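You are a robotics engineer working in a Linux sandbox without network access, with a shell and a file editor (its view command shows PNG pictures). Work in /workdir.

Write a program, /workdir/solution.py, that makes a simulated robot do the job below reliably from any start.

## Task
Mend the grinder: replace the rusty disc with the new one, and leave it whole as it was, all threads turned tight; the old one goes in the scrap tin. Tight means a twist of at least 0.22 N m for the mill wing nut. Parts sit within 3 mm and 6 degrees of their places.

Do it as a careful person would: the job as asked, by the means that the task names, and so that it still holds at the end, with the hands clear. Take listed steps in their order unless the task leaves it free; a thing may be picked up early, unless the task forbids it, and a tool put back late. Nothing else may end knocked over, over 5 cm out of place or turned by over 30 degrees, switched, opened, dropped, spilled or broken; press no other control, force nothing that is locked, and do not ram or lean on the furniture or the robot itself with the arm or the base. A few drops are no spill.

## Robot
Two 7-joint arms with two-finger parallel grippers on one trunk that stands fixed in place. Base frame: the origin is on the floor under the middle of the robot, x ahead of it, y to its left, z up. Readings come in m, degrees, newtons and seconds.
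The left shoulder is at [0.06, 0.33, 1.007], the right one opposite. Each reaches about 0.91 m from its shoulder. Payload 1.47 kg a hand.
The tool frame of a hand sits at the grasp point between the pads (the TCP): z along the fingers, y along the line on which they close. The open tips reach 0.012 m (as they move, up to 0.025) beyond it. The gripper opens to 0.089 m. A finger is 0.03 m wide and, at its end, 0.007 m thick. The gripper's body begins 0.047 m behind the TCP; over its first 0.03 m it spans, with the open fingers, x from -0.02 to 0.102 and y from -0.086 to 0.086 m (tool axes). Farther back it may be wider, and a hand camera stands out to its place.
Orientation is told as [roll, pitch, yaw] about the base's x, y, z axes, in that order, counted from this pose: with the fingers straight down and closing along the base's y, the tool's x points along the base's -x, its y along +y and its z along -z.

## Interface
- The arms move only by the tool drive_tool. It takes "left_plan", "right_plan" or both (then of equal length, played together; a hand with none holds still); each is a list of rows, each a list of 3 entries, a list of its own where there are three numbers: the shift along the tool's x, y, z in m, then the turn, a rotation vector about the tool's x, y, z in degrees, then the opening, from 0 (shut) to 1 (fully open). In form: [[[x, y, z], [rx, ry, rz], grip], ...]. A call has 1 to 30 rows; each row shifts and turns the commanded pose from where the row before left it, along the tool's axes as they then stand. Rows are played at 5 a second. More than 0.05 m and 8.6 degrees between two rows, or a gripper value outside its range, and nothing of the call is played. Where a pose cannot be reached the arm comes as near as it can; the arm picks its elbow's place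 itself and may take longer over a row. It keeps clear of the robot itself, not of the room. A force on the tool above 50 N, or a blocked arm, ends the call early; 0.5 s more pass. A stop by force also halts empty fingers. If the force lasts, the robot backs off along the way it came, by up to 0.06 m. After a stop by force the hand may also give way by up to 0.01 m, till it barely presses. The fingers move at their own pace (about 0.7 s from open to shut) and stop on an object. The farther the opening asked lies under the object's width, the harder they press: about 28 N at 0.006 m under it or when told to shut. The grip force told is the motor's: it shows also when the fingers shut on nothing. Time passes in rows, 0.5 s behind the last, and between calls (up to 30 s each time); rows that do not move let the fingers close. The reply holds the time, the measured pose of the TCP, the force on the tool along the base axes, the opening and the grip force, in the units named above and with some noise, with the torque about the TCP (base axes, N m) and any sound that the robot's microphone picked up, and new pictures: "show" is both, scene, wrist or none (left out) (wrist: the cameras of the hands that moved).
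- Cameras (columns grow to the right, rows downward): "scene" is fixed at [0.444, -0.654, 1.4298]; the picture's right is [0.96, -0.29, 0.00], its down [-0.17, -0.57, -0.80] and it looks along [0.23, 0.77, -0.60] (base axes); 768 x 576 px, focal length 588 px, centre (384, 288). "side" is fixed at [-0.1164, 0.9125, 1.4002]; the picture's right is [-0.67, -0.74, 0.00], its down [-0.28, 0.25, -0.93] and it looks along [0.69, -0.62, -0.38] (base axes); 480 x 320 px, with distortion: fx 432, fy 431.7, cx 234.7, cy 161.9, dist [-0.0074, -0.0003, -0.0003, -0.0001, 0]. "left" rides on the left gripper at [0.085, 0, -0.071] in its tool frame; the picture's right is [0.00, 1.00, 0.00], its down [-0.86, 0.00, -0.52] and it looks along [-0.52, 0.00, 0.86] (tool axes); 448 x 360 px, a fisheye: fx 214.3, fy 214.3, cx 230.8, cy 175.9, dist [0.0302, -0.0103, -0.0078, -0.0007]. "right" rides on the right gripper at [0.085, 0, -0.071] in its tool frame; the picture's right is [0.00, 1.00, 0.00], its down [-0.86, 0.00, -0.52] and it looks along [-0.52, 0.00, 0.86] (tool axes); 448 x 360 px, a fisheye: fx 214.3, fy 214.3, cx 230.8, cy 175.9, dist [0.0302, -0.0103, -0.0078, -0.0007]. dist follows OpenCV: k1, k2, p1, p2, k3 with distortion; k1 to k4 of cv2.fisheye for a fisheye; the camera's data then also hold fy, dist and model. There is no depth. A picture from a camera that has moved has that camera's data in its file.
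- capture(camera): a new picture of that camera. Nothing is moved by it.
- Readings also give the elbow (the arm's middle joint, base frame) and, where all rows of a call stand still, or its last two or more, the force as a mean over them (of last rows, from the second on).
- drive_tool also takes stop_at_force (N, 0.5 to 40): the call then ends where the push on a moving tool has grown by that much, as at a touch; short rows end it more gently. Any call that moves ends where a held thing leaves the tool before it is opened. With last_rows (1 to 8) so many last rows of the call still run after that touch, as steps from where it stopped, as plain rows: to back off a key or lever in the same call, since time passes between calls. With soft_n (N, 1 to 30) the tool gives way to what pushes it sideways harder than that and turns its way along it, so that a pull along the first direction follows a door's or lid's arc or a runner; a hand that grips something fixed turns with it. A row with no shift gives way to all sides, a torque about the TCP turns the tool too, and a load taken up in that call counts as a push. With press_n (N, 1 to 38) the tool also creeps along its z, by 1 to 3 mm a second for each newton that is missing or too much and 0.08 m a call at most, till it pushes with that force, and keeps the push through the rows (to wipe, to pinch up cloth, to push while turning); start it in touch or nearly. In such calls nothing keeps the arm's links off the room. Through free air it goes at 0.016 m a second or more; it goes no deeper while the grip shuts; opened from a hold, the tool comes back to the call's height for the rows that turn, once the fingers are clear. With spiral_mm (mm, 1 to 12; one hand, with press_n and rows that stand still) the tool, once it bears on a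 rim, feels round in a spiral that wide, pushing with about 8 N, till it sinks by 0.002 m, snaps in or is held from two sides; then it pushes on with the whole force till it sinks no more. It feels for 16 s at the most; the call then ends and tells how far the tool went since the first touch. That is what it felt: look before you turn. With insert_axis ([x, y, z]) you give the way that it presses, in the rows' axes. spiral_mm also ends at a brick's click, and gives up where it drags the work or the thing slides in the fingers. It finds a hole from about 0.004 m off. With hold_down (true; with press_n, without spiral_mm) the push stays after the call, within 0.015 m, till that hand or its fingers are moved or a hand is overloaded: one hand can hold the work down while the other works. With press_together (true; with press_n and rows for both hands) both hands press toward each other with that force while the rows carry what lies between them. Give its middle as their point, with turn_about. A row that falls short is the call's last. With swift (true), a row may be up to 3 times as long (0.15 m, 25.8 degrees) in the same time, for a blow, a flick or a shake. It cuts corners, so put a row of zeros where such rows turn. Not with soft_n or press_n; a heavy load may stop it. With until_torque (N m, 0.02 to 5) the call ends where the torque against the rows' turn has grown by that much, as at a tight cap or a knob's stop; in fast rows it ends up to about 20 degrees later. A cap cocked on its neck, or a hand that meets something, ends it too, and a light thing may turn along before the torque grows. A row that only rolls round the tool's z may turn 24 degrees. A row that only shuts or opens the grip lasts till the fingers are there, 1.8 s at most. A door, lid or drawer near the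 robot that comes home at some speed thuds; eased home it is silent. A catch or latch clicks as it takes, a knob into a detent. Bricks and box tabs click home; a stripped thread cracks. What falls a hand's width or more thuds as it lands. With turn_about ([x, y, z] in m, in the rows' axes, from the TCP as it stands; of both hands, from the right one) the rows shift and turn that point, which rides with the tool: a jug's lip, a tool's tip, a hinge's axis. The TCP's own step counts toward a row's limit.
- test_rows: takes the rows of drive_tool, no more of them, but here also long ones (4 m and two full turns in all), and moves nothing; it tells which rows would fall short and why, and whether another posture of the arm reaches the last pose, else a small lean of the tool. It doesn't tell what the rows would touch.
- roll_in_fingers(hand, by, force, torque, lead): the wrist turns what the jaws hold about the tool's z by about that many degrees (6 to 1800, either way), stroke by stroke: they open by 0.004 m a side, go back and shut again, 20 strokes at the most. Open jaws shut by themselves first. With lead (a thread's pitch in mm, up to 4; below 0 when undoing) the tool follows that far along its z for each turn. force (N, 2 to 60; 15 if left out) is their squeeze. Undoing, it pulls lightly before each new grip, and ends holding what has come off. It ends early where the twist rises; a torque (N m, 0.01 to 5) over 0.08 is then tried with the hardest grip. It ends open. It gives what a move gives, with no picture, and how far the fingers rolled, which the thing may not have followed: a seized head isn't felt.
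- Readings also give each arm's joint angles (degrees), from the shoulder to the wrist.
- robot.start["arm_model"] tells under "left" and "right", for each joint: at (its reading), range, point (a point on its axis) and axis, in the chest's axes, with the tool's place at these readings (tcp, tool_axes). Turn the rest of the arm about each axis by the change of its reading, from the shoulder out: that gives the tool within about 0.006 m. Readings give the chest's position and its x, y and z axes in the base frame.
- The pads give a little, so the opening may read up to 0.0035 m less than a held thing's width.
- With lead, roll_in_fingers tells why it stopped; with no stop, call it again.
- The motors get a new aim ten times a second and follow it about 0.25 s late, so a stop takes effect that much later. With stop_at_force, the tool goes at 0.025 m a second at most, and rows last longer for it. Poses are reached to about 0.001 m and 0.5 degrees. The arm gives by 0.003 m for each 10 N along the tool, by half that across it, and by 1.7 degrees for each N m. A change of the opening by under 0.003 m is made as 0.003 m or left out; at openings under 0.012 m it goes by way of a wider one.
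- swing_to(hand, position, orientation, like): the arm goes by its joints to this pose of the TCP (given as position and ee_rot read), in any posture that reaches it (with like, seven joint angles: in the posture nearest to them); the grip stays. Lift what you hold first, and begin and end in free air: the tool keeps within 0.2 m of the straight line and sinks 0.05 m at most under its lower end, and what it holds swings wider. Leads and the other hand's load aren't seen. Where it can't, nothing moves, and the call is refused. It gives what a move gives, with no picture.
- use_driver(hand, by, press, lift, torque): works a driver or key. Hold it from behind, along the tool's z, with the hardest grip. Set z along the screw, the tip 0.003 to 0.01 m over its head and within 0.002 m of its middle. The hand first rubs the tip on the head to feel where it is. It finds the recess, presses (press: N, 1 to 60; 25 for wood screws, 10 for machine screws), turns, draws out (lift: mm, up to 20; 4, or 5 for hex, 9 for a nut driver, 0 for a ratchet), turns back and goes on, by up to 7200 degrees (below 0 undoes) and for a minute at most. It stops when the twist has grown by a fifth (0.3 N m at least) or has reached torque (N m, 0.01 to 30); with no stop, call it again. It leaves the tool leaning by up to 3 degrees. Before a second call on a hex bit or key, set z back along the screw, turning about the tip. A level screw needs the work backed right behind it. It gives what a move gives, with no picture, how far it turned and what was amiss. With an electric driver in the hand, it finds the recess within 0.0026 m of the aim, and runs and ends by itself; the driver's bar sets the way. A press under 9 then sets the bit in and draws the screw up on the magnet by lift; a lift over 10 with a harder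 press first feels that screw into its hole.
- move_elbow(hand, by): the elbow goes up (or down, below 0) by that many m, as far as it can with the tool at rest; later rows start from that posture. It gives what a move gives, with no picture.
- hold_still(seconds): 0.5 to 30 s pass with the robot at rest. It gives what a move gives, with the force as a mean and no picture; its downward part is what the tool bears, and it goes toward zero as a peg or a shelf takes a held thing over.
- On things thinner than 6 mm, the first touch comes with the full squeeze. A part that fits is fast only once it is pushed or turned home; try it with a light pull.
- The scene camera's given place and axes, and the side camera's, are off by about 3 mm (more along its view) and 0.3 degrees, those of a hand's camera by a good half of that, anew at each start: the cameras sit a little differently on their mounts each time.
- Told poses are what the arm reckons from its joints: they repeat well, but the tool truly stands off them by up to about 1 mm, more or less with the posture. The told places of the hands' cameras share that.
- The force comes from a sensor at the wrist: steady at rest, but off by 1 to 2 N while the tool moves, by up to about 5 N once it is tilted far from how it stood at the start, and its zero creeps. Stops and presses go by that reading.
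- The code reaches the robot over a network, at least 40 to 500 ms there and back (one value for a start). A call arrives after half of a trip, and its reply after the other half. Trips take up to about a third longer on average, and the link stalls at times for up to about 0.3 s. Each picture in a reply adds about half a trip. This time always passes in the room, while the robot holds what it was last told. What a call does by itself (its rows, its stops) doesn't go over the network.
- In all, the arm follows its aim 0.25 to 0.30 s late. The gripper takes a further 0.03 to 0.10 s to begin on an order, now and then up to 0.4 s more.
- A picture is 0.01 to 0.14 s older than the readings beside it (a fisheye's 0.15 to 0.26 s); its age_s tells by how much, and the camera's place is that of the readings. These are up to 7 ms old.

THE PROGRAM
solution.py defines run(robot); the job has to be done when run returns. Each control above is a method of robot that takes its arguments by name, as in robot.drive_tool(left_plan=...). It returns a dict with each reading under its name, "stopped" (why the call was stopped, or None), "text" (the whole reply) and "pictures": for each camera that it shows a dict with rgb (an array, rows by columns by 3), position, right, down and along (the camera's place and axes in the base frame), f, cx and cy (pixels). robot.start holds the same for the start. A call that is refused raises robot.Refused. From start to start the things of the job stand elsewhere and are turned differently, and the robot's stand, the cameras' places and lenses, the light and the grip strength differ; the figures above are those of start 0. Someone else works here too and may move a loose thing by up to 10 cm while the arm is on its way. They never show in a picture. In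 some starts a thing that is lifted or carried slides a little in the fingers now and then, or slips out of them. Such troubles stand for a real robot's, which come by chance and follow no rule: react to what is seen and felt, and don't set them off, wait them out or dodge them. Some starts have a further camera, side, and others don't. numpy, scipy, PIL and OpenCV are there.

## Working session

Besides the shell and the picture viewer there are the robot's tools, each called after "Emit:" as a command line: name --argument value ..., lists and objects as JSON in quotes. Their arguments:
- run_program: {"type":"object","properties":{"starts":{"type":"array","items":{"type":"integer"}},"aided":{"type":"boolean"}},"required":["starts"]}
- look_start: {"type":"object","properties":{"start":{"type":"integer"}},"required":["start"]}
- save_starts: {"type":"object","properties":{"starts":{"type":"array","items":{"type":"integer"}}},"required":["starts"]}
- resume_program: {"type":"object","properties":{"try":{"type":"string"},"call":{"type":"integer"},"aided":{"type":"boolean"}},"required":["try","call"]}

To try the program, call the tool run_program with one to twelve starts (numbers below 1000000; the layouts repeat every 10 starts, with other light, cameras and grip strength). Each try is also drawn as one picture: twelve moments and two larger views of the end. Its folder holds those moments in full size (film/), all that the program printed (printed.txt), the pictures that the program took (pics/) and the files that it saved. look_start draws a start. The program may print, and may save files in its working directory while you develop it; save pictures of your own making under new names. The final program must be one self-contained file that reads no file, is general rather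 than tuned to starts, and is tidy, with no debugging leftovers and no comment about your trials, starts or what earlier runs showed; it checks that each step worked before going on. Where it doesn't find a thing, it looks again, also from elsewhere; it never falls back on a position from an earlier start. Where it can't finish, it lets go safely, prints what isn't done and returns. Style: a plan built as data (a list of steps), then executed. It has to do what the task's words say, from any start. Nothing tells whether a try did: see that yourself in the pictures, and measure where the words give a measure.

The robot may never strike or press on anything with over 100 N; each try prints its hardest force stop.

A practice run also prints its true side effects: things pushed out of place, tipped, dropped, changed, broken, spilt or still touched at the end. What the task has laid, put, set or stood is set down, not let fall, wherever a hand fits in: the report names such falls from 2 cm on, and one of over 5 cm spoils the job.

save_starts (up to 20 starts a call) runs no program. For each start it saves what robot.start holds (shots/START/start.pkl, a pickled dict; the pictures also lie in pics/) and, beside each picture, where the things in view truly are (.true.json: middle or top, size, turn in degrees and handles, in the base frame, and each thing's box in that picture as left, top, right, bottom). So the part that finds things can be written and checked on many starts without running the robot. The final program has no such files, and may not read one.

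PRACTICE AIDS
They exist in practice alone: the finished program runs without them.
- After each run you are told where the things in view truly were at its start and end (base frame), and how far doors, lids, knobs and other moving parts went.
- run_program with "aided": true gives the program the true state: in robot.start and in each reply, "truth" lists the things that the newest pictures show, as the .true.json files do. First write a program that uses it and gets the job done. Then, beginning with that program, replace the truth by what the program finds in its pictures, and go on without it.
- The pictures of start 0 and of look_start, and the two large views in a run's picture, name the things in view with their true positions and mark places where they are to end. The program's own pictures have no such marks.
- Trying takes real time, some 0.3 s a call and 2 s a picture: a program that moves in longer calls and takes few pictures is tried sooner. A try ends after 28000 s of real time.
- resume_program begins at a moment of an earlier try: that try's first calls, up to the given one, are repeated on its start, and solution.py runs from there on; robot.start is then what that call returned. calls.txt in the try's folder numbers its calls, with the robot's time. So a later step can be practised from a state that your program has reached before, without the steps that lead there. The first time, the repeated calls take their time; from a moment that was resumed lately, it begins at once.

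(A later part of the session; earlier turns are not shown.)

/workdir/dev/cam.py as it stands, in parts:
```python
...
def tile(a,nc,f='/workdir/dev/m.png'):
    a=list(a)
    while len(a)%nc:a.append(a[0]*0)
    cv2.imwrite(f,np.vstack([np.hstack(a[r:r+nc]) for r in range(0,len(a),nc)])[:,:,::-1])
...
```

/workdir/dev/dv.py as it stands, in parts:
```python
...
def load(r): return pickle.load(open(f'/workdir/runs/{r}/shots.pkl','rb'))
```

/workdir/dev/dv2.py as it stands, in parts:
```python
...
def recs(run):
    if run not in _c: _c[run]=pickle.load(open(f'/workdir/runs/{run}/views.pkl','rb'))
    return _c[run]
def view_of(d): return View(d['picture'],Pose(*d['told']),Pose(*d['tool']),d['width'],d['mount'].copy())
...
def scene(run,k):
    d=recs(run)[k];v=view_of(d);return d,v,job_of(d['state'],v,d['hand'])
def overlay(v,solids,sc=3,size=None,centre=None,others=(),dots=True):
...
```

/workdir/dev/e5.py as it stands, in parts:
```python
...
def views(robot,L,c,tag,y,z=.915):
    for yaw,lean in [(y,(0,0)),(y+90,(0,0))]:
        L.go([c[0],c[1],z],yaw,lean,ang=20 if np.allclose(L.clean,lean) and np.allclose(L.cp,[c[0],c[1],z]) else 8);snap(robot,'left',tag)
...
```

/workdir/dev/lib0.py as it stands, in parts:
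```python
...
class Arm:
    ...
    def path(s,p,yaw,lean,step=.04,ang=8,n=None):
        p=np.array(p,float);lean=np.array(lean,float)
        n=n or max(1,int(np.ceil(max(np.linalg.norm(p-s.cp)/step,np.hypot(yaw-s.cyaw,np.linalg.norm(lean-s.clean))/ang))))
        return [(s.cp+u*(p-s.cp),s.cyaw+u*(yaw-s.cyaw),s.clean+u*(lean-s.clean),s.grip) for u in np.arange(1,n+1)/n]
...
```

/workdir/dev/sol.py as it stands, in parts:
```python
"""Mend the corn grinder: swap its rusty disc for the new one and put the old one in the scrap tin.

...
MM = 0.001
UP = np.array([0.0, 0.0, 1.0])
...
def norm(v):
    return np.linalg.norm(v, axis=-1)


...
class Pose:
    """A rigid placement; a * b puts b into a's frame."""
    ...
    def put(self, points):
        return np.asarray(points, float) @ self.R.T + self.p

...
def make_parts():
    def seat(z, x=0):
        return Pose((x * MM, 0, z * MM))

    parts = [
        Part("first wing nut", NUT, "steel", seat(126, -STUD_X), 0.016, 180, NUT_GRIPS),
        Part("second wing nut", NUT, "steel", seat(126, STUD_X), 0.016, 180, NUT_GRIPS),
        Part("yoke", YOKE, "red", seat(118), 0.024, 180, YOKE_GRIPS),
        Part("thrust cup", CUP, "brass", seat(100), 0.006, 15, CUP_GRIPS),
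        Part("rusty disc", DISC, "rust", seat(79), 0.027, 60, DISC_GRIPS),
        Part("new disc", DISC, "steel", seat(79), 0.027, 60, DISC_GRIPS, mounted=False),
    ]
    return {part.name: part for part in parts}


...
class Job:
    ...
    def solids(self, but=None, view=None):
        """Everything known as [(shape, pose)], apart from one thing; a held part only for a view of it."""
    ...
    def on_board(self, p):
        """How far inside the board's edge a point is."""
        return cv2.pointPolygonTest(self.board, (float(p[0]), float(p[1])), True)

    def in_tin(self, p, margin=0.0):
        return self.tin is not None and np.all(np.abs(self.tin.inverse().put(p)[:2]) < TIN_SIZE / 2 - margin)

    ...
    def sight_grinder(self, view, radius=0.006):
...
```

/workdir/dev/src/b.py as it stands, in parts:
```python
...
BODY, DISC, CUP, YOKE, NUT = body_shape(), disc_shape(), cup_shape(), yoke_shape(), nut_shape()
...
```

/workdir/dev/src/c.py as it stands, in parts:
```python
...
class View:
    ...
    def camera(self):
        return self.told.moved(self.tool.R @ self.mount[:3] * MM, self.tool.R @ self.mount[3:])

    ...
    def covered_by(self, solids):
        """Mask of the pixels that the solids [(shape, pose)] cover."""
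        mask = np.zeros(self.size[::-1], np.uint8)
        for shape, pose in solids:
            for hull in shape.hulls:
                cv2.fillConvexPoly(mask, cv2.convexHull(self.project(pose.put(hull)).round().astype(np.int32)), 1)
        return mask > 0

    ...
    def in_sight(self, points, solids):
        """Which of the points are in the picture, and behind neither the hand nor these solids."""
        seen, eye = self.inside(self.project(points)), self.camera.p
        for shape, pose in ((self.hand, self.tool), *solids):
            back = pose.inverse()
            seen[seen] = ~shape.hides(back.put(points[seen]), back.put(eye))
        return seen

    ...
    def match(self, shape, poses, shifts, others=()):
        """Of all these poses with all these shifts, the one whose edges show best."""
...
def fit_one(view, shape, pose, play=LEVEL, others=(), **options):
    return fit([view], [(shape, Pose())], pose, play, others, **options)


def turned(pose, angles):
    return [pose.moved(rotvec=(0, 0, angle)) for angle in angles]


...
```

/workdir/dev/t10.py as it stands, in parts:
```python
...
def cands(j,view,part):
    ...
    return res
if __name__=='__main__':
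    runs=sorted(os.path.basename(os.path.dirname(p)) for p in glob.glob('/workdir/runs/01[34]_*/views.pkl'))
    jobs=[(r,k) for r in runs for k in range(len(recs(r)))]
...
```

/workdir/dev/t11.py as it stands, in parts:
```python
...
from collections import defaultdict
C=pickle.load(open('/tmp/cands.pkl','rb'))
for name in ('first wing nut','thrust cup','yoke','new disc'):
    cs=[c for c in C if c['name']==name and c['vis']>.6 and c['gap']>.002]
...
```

```bash
cd /workdir/dev; cat > t12.py <<'E'
from dv2 import *
from collections import defaultdict
C=pickle.load(open('/tmp/cands.pkl','rb'))
cs=[c for c in C if c['name']=='first wing nut' and c['vis']>.6 and c['gap']>.002]
g=defaultdict(list)
for c in cs: g[c['run'],c['k'],c['seed']].append(c)
best=[max(v,key=lambda c:c['share']) for v in g.values()]
false=sorted([c for c in best if c['err']>=.012 and c['share']>.6],key=lambda c:-c['share'])
ims=[]
for n,c in enumerate(false):
    d,v,j=scene(c['run'],c['k']);p=Pose(c['p'],c['R']);c['ob']=j.on_board(p.p);c['tin']=j.in_tin(p.p,-.01)
    if n<30:
        im=overlay(v,[(NUT,p)],4,(220,220));cv2.putText(im,f"{c['run'][-2:]}:{c['k']} {c['share']:.2f} b{c['ob']*100:.0f}",(3,15),0,.5,(255,255,0),1);ims.append(im)
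print(len(false),'on board',[(c['run'][-2:],c['k'],round(c['share'],2),float(round(c['tint'],2)),float(round(c['dist'],2)),bool(c['tin'])) for c in false if c['ob']>0])
print('near',[(c['run'][-2:],c['k'],round(c['share'],2),float(round(c['dist'],2))) for c in false if c['dist']<.24])
tile(ims,6)
E
python t12.py
```

```text
96 on board [('71', 2, 0.78, 0.6, 0.37, False), ('62', 37, 0.75, 0.59, 0.32, False), ('58', 11, 0.75, 0.62, 0.47, False), ('64', 13, 0.75, 0.6, 0.29, False), ('73', 3, 0.75, 0.76, 0.28, False), ('59', 2, 0.74, 0.5, 0.36, False), ('55', 37, 0.73, 0.91, 0.32, False), ('59', 37, 0.73, 0.66, 0.32, False), ('46', 10, 0.72, 0.9, 0.59, False), ('53', 2, 0.72, 0.91, 0.37, False), ('44', 39, 0.72, 0.66, 0.32, False), ('44', 29, 0.72, 0.64, 0.3, False), ('72', 8, 0.71, 1.0, 0.36, False), ('78', 6, 0.7, 0.59, 0.32, False), ('78', 1, 0.7, 0.71, 0.39, False), ('47', 38, 0.69, 0.79, 0.32, False), ('72', 1, 0.69, 0.87, 0.27, False), ('79', 3, 0.69, 0.75, 0.28, False), ('51', 35, 0.68, 0.94, 0.32, False), ('46', 2, 0.68, 0.66, 0.33, False), ('74', 14, 0.68, 0.47, 0.23, False), ('55', 37, 0.67, 0.52, 0.31, False), ('74', 8, 0.67, 0.64, 0.26, False), ('55', 2, 0.67, 0.34, 0.37, False), ('72', 1, 0.67, 0.59, 0.4, False), ('58', 2, 0.66, 0.81, 0.36, False), ('50', 1, 0.66, 0.79, 0.4, False), ('51', 2, 0.65, 0.86, 0.37, False), ('74', 3, 0.65, 0.63, 0.33, False), ('58', 2, 0.64, 0.92, 0.35, False), ('64', 3, 0.64, 0.61, 0.33, False), ('74', 23, 0.64, 0.2, 0.27, False), ('79', 13, 0.64, 0.88, 0.34, False), ('78', 2, 0.64, 0.35, 0.34, False), ('64', 26, 0.64, 0.69, 0.3, False), ('74', 35, 0.63, 0.73, 0.37, False), ('42', 31, 0.63, 0.56, 0.37, False), ('79', 12, 0.63, 0.23, 0.39, False), ('53', 1, 0.63, 0.68, 0.4, False), ('70', 3, 0.63, 0.99, 0.39, False), ('71', 13, 0.63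, 0.5, 0.27, False), ('72', 23, 0.63, 0.19, 0.48, True), ('42', 39, 0.63, 0.63, 0.32, False), ('71', 20, 0.63, 0.96, 0.27, False), ('73', 2, 0.62, 0.57, 0.39, False), ('51', 2, 0.62, 0.82, 0.35, False), ('78', 2, 0.62, 0.41, 0.37, False), ('42', 1, 0.62, 0.59, 0.4, False), ('51', 30, 0.62, 0.7, 0.33, False), ('74', 35, 0.62, 0.78, 0.36, False), ('71', 18, 0.62, 0.89, 0.49, False), ('76', 2, 0.62, 0.44, 0.33, False), ('79', 1, 0.61, 0.73, 0.4, False), ('42', 3, 0.61, 0.44, 0.3, False), ('59', 1, 0.61, 0.76, 0.4, False), ('53', 32, 0.61, 0.68, 0.33, False), ('51', 36, 0.61, 0.75, 0.26, False), ('70', 6, 0.6, 0.71, 0.34, False), ('75', 2, 0.6, 0.83, 0.36, False), ('64', 36, 0.6, 0.85, 0.34, False), ('70', 1, 0.6, 0.57, 0.28, False), ('44', 13, 0.6, 0.46, 0.31, False), ('75', 14, 0.6, 0.61, 0.33, False)]
near [('74', 14, 0.68, 0.23), ('79', 11, 0.61, 0.15)]
```

View /workdir/dev/m.png

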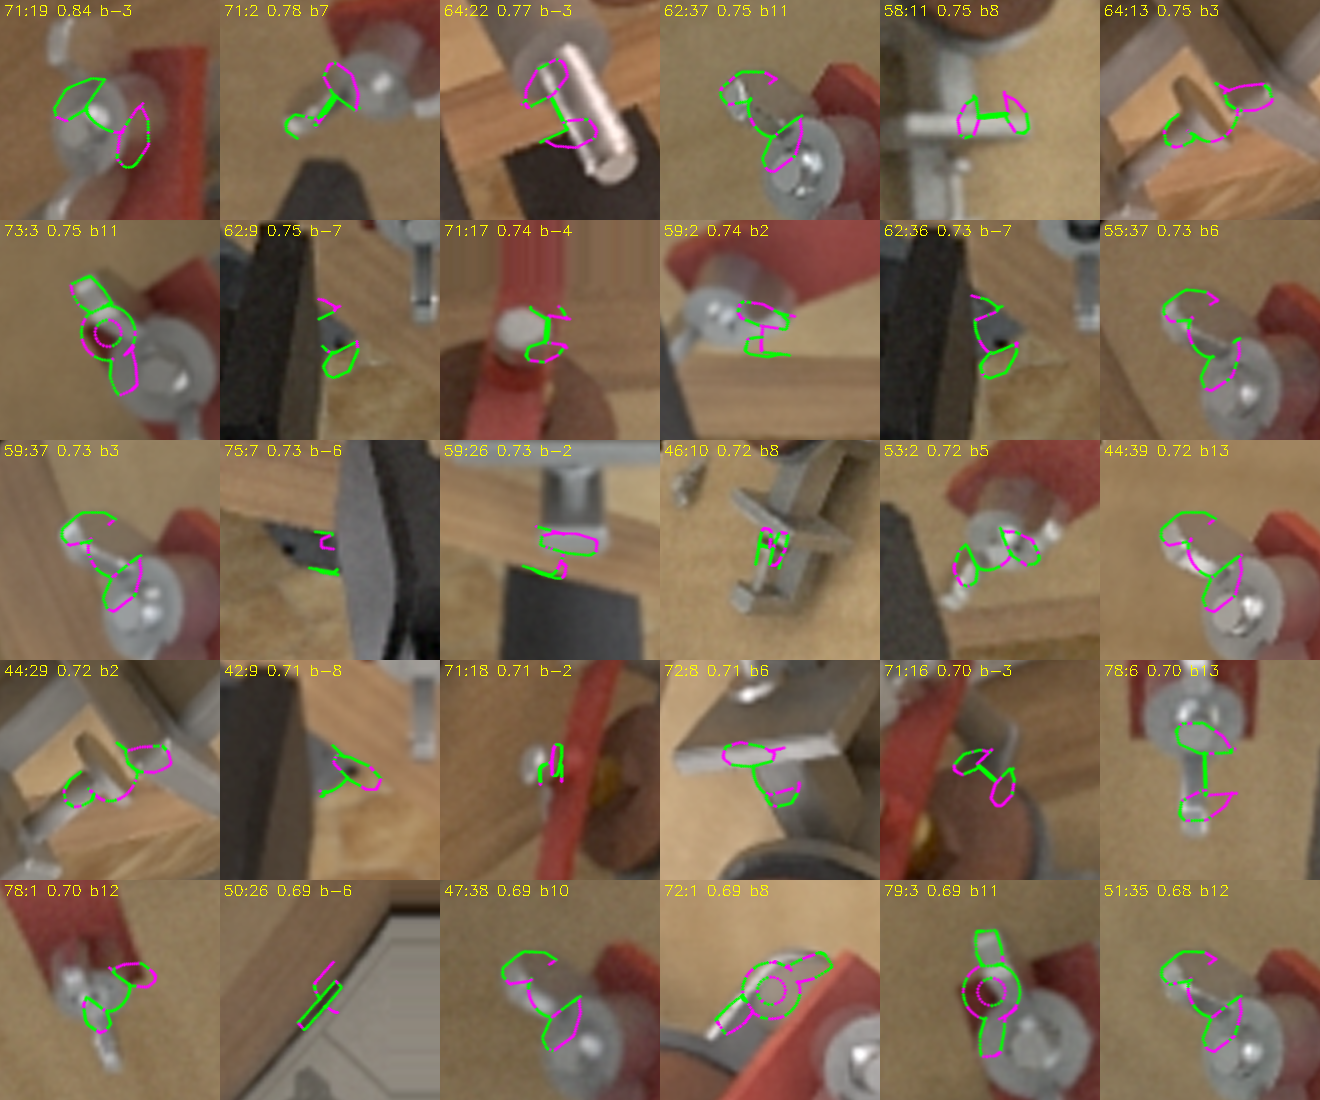

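```bash
cd /workdir/dev; cat > t12.py <<'E'
from dv2 import *
from collections import defaultdict
C=pickle.load(open('/tmp/cands.pkl','rb'))
SHP={'first wing nut':(NUT,'steel'),'thrust cup':(CUP,'brass'),'yoke':(YOKE,'red')}
for name,(S,mat) in SHP.items():
    cs=[c for c in C if c['name']==name and c['vis']>.6 and c['gap']>.002]
    g=defaultdict(list)
    for c in cs: g[c['run'],c['k'],c['seed']].append(c)
    best=[c for c in (max(v,key=lambda c:c['share']) for v in g.values()) if c['share']>.55]
    for c in best:
        d=recs(c['run'])[c['k']];v=view_of(d);p=Pose(c['p'],c['R'])
        m=v.covered_by([(S,p)]).astype(np.uint8)
        ring=(cv2.dilate(m,np.ones((13,13),np.uint8))>cv2.dilate(m,np.ones((5,5),np.uint8)))
        wood=v.materials['wood']|v.materials['dark wood']|v.materials['tiles']
        c['ring']=wood[ring].mean();c['same']=v.materials[mat][ring].mean()
        c['mounted']=d['state']['parts'][name]['mounted']
    T=[c for c in best if c['err']<.012];F=[c for c in best if c['err']>=.012]
    for k in ('ring','same'): print(name,k,'true',np.percentile([c[k] for c in T],[0,2,5,25,50,95,100]),'false',np.percentile([c[k] for c in F],[0,5,25,50,75,95,100]) if F else 0)
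    f=lambda L:[(c['run'][-2:],c['k'],round(c['share'],2),float(round(c['tint'],2)),float(round(c['ring'],2)),float(round(c['same'],2)),float(round(c['dist'],2)),'M'*c['mounted']) for c in L]
    print(' true low',f(sorted(T,key=lambda c:c['ring'])[:10]))
    print(' false high',f(sorted([c for c in F if c['share']>.6 and c['tint']>.3],key=lambda c:-c['ring'])[:14]))
E
python t12.py
```

```text
first wing nut ring true [0.24 0.44 0.57 0.92 1.   1.   1.  ] false [0.01 0.31 0.47 0.62 0.7  0.8  0.94]
first wing nut same true [0.   0.   0.   0.   0.   0.24 0.57] false [0.   0.04 0.21 0.27 0.38 0.6  0.75]
 true low [('74', 32, 0.74, 0.45, 0.24, 0.47, 0.3, ''), ('74', 31, 0.92, 0.67, 0.33, 0.35, 0.19, ''), ('74', 26, 0.6, 0.31, 0.35, 0.2, 0.27, ''), ('77', 12, 0.84, 0.87, 0.43, 0.57, 0.28, ''), ('44', 14, 0.6, 0.82, 0.45, 0.51, 0.31, ''), ('74', 13, 0.87, 0.53, 0.46, 0.2, 0.35, ''), ('74', 17, 0.76, 0.56, 0.46, 0.19, 0.36, ''), ('74', 10, 0.87, 0.49, 0.47, 0.19, 0.36, ''), ('44', 25, 0.76, 0.51, 0.56, 0.44, 0.31, ''), ('74', 28, 0.89, 0.8, 0.57, 0.14, 0.34, '')]
 false high [('62', 41, 0.64, 0.76, 0.83, 0.17, 0.35, 'M'), ('74', 13, 0.63, 0.6, 0.8, 0.2, 0.34, ''), ('74', 10, 0.68, 0.58, 0.8, 0.2, 0.34, ''), ('79', 1, 0.61, 0.73, 0.73, 0.23, 0.4, 'M'), ('51', 30, 0.62, 0.7, 0.73, 0.27, 0.33, 'M'), ('50', 25, 0.62, 0.48, 0.73, 0.27, 0.39, ''), ('70', 6, 0.6, 0.71, 0.72, 0.25, 0.34, 'M'), ('53', 32, 0.61, 0.68, 0.72, 0.28, 0.33, 'M'), ('74', 14, 0.68, 0.47, 0.72, 0.28, 0.23, ''), ('71', 2, 0.78, 0.6, 0.71, 0.21, 0.37, 'M'), ('53', 1, 0.63, 0.68, 0.71, 0.26, 0.4, 'M'), ('62', 36, 0.73, 0.74, 0.71, 0.29, 0.35, 'M'), ('51', 2, 0.65, 0.86, 0.71, 0.27, 0.37, 'M'), ('75', 14, 0.6, 0.61, 0.7, 0.22, 0.33, '')]
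thrust cup ring true [0.72 0.74 0.75 1.   1.   1.   1.  ] false [0.01 0.01 0.01 0.01 0.01 0.01 0.01]
thrust cup same true [0. 0. 0. 0. 0. 0. 0.] false [0. 0. 0. 0. 0. 0. 0.]
 true low [('47', 24, 0.88, 0.68, 0.72, 0.0, 0.3, ''), ('47', 18, 0.88, 0.69, 0.75, 0.0, 0.3, ''), ('53', 18, 0.91, 0.63, 0.76, 0.0, 0.3, ''), ('50', 26, 0.95, 0.79, 0.98, 0.0, 0.15, ''), ('74', 31, 0.91, 0.74, 0.98, 0.0, 0.16, ''), ('50', 17, 1.0, 0.77, 0.98, 0.0, 0.15, ''), ('55', 24, 0.98, 0.8, 0.99, 0.0, 0.16, ''), ('74', 33, 0.93, 0.66, 0.99, 0.0, 0.38, ''), ('42', 17, 0.89, 0.8, 1.0, 0.0, 0.15, ''), ('42', 18, 0.65, 0.64, 1.0, 0.0, 0.35, '')]
 false high [('71', 18, 0.71, 0.56, 0.01, 0.0, 0.64, 'M')]
yoke ring true [0.69 0.7  0.71 0.85 0.98 1.   1.  ] false [0.18 0.2  0.4  0.75 0.91 0.94 0.97]
yoke same true [0.   0.   0.   0.   0.   0.19 0.22] false [0.   0.   0.01 0.04 0.13 0.35 0.39]
 true low [('74', 33, 0.91, 0.53, 0.69, 0.0, 0.34, ''), ('47', 17, 0.93, 0.69, 0.7, 0.19, 0.14, ''), ('64', 16, 0.88, 0.73, 0.71, 0.22, 0.14, ''), ('44', 16, 0.95, 0.74, 0.71, 0.2, 0.14, ''), ('47', 25, 0.94, 0.69, 0.71, 0.18, 0.14, ''), ('53', 24, 0.92, 0.71, 0.72, 0.18, 0.13, ''), ('53', 17, 0.93, 0.72, 0.72, 0.18, 0.13, ''), ('44', 23, 0.98, 0.72, 0.72, 0.19, 0.14, ''), ('64', 23, 0.88, 0.72, 0.72, 0.19, 0.14, ''), ('51', 22, 0.9, 0.71, 0.73, 0.17, 0.14, '')]
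 false high [('72', 21, 0.62, 0.54, 0.97, 0.0, 0.27, ''), ('53', 15, 0.75, 0.61, 0.9, 0.0, 0.33, ''), ('47', 27, 0.6, 0.49, 0.85, 0.03, 0.35, ''), ('72', 18, 0.61, 0.32, 0.83, 0.0, 0.3, ''), ('74', 22, 0.67, 0.53, 0.75, 0.02, 0.27, ''), ('74', 25, 0.75, 0.32, 0.69, 0.0, 0.33, ''), ('74', 28, 0.7, 0.31, 0.68, 0.01, 0.33, ''), ('71', 18, 0.74, 0.81, 0.52, 0.04, 0.65, 'M'), ('74', 35, 0.63, 0.32, 0.4, 0.0, 0.42, '')]
```

```bash
cd /workdir/dev; cat > t13.py <<'E'
# mounted fits, present or absent
from dv2 import *
import glob,os,time
from multiprocessing import Pool
H={NUT:.011,CUP:.008,YOKE:.017,DISC:.0105}
KEY={'first wing nut':'nut','second wing nut':'nut','thrust cup':'cup','yoke':'yoke','new disc':'new','rusty disc':'rusty'}
def work(a):
    run,k=a;d,view,j=scene(run,k);res=[]
    if j.home is None or not d['truth'] or j.left.load or j.right.load or norm(view.camera.p[:2]-j.grinder.p[:2])>.2 or not j.sight_grinder(view): return res
    for name,part in j.parts.items():
        if any(p.mounted and p is not part and p.shape is not NUT and p.seat.p[2]>=part.seat.p[2] for p in j.parts.values()): continue
        if part.shape is YOKE and any(p.mounted for p in j.parts.values() if p.shape is NUT): continue
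        others, seat = j.solids(part, view), j.grinder * part.seat
        poses = turned(seat, range(0, 180, 6)) if part.shape is NUT else [seat]
        pose = view.match(part.shape, poses, np.outer(np.arange(-MM, part.entry + 2 * MM, MM), UP), others)
        pose, share = fit_one(view, part.shape, pose, (0.3, 0.3, 3, 0, 0, 0 if part.shape is CUP else 5), others)
        q=pose.put([0,0,H[part.shape]]);T=[t for t in d['truth'] if KEY[name] in t['name'] and 'centre' in t and norm(q[:2]-t['centre'][:2])<.01 and t['centre'][2]>.79]
        other=[t for t in d['truth'] if 'centre' in t and part.shape is DISC and t['name'] in('rusty disc','new disc') and t['centre'][2]>.79]
        if other and not T: continue
        m=view.covered_by([(part.shape,pose)])&~view.covered_by([(view.hand,view.tool)])
        res.append(dict(run=run,k=k,name=name,there=bool(T),dz=(q[2]-T[0]['centre'][2]) if T else 0,share=share,tint=view.materials[part.material][m].mean() if m.any() else 0,vis=view.in_sight(pose.put(part.shape.points),[]).mean(),who=d['who'],mounted=part.mounted))
    return res
if __name__=='__main__':
    runs=sorted(os.path.basename(os.path.dirname(p)) for p in glob.glob('/workdir/runs/01[34]_*/views.pkl'))
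    jobs=[(r,k) for r in runs for k in range(len(recs(r)))]
    with Pool(2) as p: out=sum(p.map(work,jobs,chunksize=4),[])
    pickle.dump(out,open('/tmp/mnt.pkl','wb'))
    for key in ('nut','yoke','cup','rusty','new'):
        L=[c for c in out if key in c['name'] and c['vis']>.5];T=[c for c in L if c['there']];F=[c for c in L if not c['there']]
        pc=lambda L,k:np.percentile([c[k] for c in L],[0,5,25,50,95,100]) if L else None
        f=lambda L:[(c['run'][-2:],c['k'],round(c['share'],2),float(round(c['tint'],2)),round(c['dz']*1e3),'M'*c['mounted']) for c in L]
        print(key,len(T),'share',pc(T,'share'),'tint',pc(T,'tint'),'\n   absent',len(F),pc(F,'share'),pc(F,'tint'))
        print('   weak',f(sorted(T,key=lambda c:c['share'])[:8]));print('   off',f(sorted(T,key=lambda c:-abs(c['dz']))[:6]));print('   false',f(sorted(F,key=lambda c:-c['share'])[:6]))
E
OMP_NUM_THREADS=1 timeout 560 python t13.py
```

```text
nut 248 share [0.38 0.73 0.84 0.89 0.96 1.  ] tint [0.   0.   0.61 0.76 0.97 0.98] 
   absent 256 [0.06 0.18 0.28 0.33 0.56 0.69] [0.   0.   0.3  0.51 0.69 1.  ]
   weak [('71', 20, 0.38, 0.65, -1, ''), ('77', 7, 0.5, 0.69, 2, 'M'), ('50', 38, 0.55, 0.0, 2, 'M'), ('74', 6, 0.61, 0.62, 1, 'M'), ('51', 34, 0.63, 0.0, 3, 'M'), ('77', 6, 0.64, 0.0, 2, 'M'), ('55', 36, 0.67, 0.0, 2, 'M'), ('78', 8, 0.68, 0.0, 1, 'M')]
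   off [('71', 26, 0.9, 0.95, 3, 'M'), ('59', 39, 0.85, 0.91, 3, 'M'), ('51', 34, 0.63, 0.0, 3, 'M'), ('59', 36, 0.76, 0.0, 3, 'M'), ('77', 4, 0.94, 0.95, 3, 'M'), ('59', 39, 0.71, 0.25, 3, 'M')]
   false [('62', 32, 0.69, 0.0, 0, ''), ('59', 9, 0.63, 0.0, 0, ''), ('74', 29, 0.63, 0.62, 0, ''), ('64', 14, 0.61, 0.71, 0, ''), ('44', 34, 0.61, 0.0, 0, ''), ('51', 7, 0.61, 0.0, 0, '')]
yoke 50 share [0.2  0.5  0.9  0.93 0.98 0.99] tint [0.26 0.41 0.67 0.72 0.75 0.78] 
   absent 84 [0.09 0.16 0.19 0.21 0.28 0.31] [0.   0.   0.   0.   0.07 0.09]
   weak [('71', 35, 0.2, 0.34, 27, ''), ('71', 34, 0.2, 0.29, 3, ''), ('71', 36, 0.23, 0.26, 17, ''), ('73', 12, 0.83, 0.71, 0, 'M'), ('75', 12, 0.84, 0.72, 1, 'M'), ('71', 20, 0.85, 0.56, 2, 'M'), ('71', 33, 0.85, 0.54, 2, 'M'), ('73', 13, 0.86, 0.68, 1, 'M')]
   off [('71', 35, 0.2, 0.34, 27, ''), ('71', 36, 0.23, 0.26, 17, ''), ('71', 34, 0.2, 0.29, 3, ''), ('77', 18, 0.92, 0.77, 2, ''), ('77', 11, 0.95, 0.7, 2, 'M'), ('71', 23, 0.94, 0.66, 2, 'M')]
   false [('64', 17, 0.31, 0.03, 0, ''), ('59', 23, 0.3, 0.0, 0, ''), ('74', 32, 0.29, 0.0, 0, ''), ('50', 19, 0.28, 0.0, 0, ''), ('47', 18, 0.28, 0.02, 0, ''), ('51', 24, 0.28, 0.01, 0, '')]
cup 69 share [0.19 0.34 0.66 0.77 0.93 1.  ] tint [0.   0.06 0.66 0.8  0.84 0.86] 
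   absent 24 [0.17 0.17 0.2  0.24 0.34 0.45] [0. 0. 0. 0. 0. 0.]
   weak [('77', 15, 0.19, 0.08, 9, 'M'), ('77', 18, 0.23, 0.11, 7, 'M'), ('71', 36, 0.32, 0.05, -1, 'M'), ('71', 35, 0.33, 0.1, 4, 'M'), ('77', 16, 0.35, 0.03, 10, 'M'), ('77', 17, 0.35, 0.0, 6, 'M'), ('71', 34, 0.37, 0.0, 6, 'M'), ('77', 27, 0.39, 0.82, 2, 'M')]
   off [('77', 16, 0.35, 0.03, 10, 'M'), ('77', 15, 0.19, 0.08, 9, 'M'), ('77', 18, 0.23, 0.11, 7, 'M'), ('77', 17, 0.35, 0.0, 6, 'M'), ('71', 34, 0.37, 0.0, 6, 'M'), ('71', 35, 0.33, 0.1, 4, 'M')]
   false [('74', 34, 0.45, 0.0, 0, ''), ('74', 33, 0.35, 0.0, 0, ''), ('50', 19, 0.31, 0.0, 0, ''), ('50', 18, 0.31, 0.0, 0, ''), ('53', 23, 0.31, 0.0, 0, ''), ('59', 23, 0.3, 0.0, 0, '')]
rusty 30 share [0.64 0.68 0.72 0.74 0.78 0.83] tint [0.78 0.78 0.79 0.8  0.94 0.94] 
   absent 3 [0.28 0.28 0.3  0.32 0.38 0.39] [0.   0.   0.   0.   0.01 0.01]
   weak [('47', 18, 0.64, 0.93, 1, 'M'), ('55', 18, 0.68, 0.93, 1, 'M'), ('42', 18, 0.69, 0.94, 2, 'M'), ('59', 18, 0.7, 0.94, 2, 'M'), ('74', 27, 0.7, 0.79, 1, 'M'), ('74', 32, 0.7, 0.93, 2, 'M'), ('44', 17, 0.71, 0.94, 1, 'M'), ('72', 21, 0.72, 0.8, 1, 'M')]
   off [('77', 25, 0.74, 0.78, 2, 'M'), ('51', 16, 0.74, 0.93, 2, 'M'), ('42', 18, 0.69, 0.94, 2, 'M'), ('77', 26, 0.75, 0.8, 2, 'M'), ('77', 29, 0.75, 0.8, 2, 'M'), ('77', 38, 0.77, 0.79, 2, 'M')]
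   false [('74', 34, 0.39, 0.0, 0, ''), ('74', 33, 0.32, 0.01, 0, ''), ('50', 19, 0.28, 0.0, 0, '')]
new 12 share [0.62 0.62 0.68 0.73 0.8  0.83] tint [0.86 0.87 1.   1.   1.   1.  ] 
   absent 3 [0.28 0.28 0.3  0.32 0.38 0.39] [0.84 0.85 0.89 0.93 0.95 0.96]
   weak [('50', 25, 0.62, 1.0, 2, 'M'), ('59', 23, 0.63, 1.0, 1, 'M'), ('44', 28, 0.64, 0.88, 3, 'M'), ('47', 24, 0.69, 1.0, 2, 'M'), ('42', 23, 0.7, 1.0, 1, 'M'), ('44', 22, 0.73, 1.0, 1, 'M'), ('51', 21, 0.73, 1.0, 2, 'M'), ('55', 23, 0.74, 1.0, 1, 'M')]
   off [('44', 28, 0.64, 0.88, 3, 'M'), ('50', 25, 0.62, 1.0, 2, 'M'), ('51', 21, 0.73, 1.0, 2, 'M'), ('44', 27, 0.83, 0.86, 2, 'M'), ('47', 24, 0.69, 1.0, 2, 'M'), ('42', 23, 0.7, 1.0, 1, 'M')]
   false [('74', 34, 0.39, 0.96, 0, ''), ('74', 33, 0.32, 0.93, 0, ''), ('50', 19, 0.28, 0.84, 0, '')]
```

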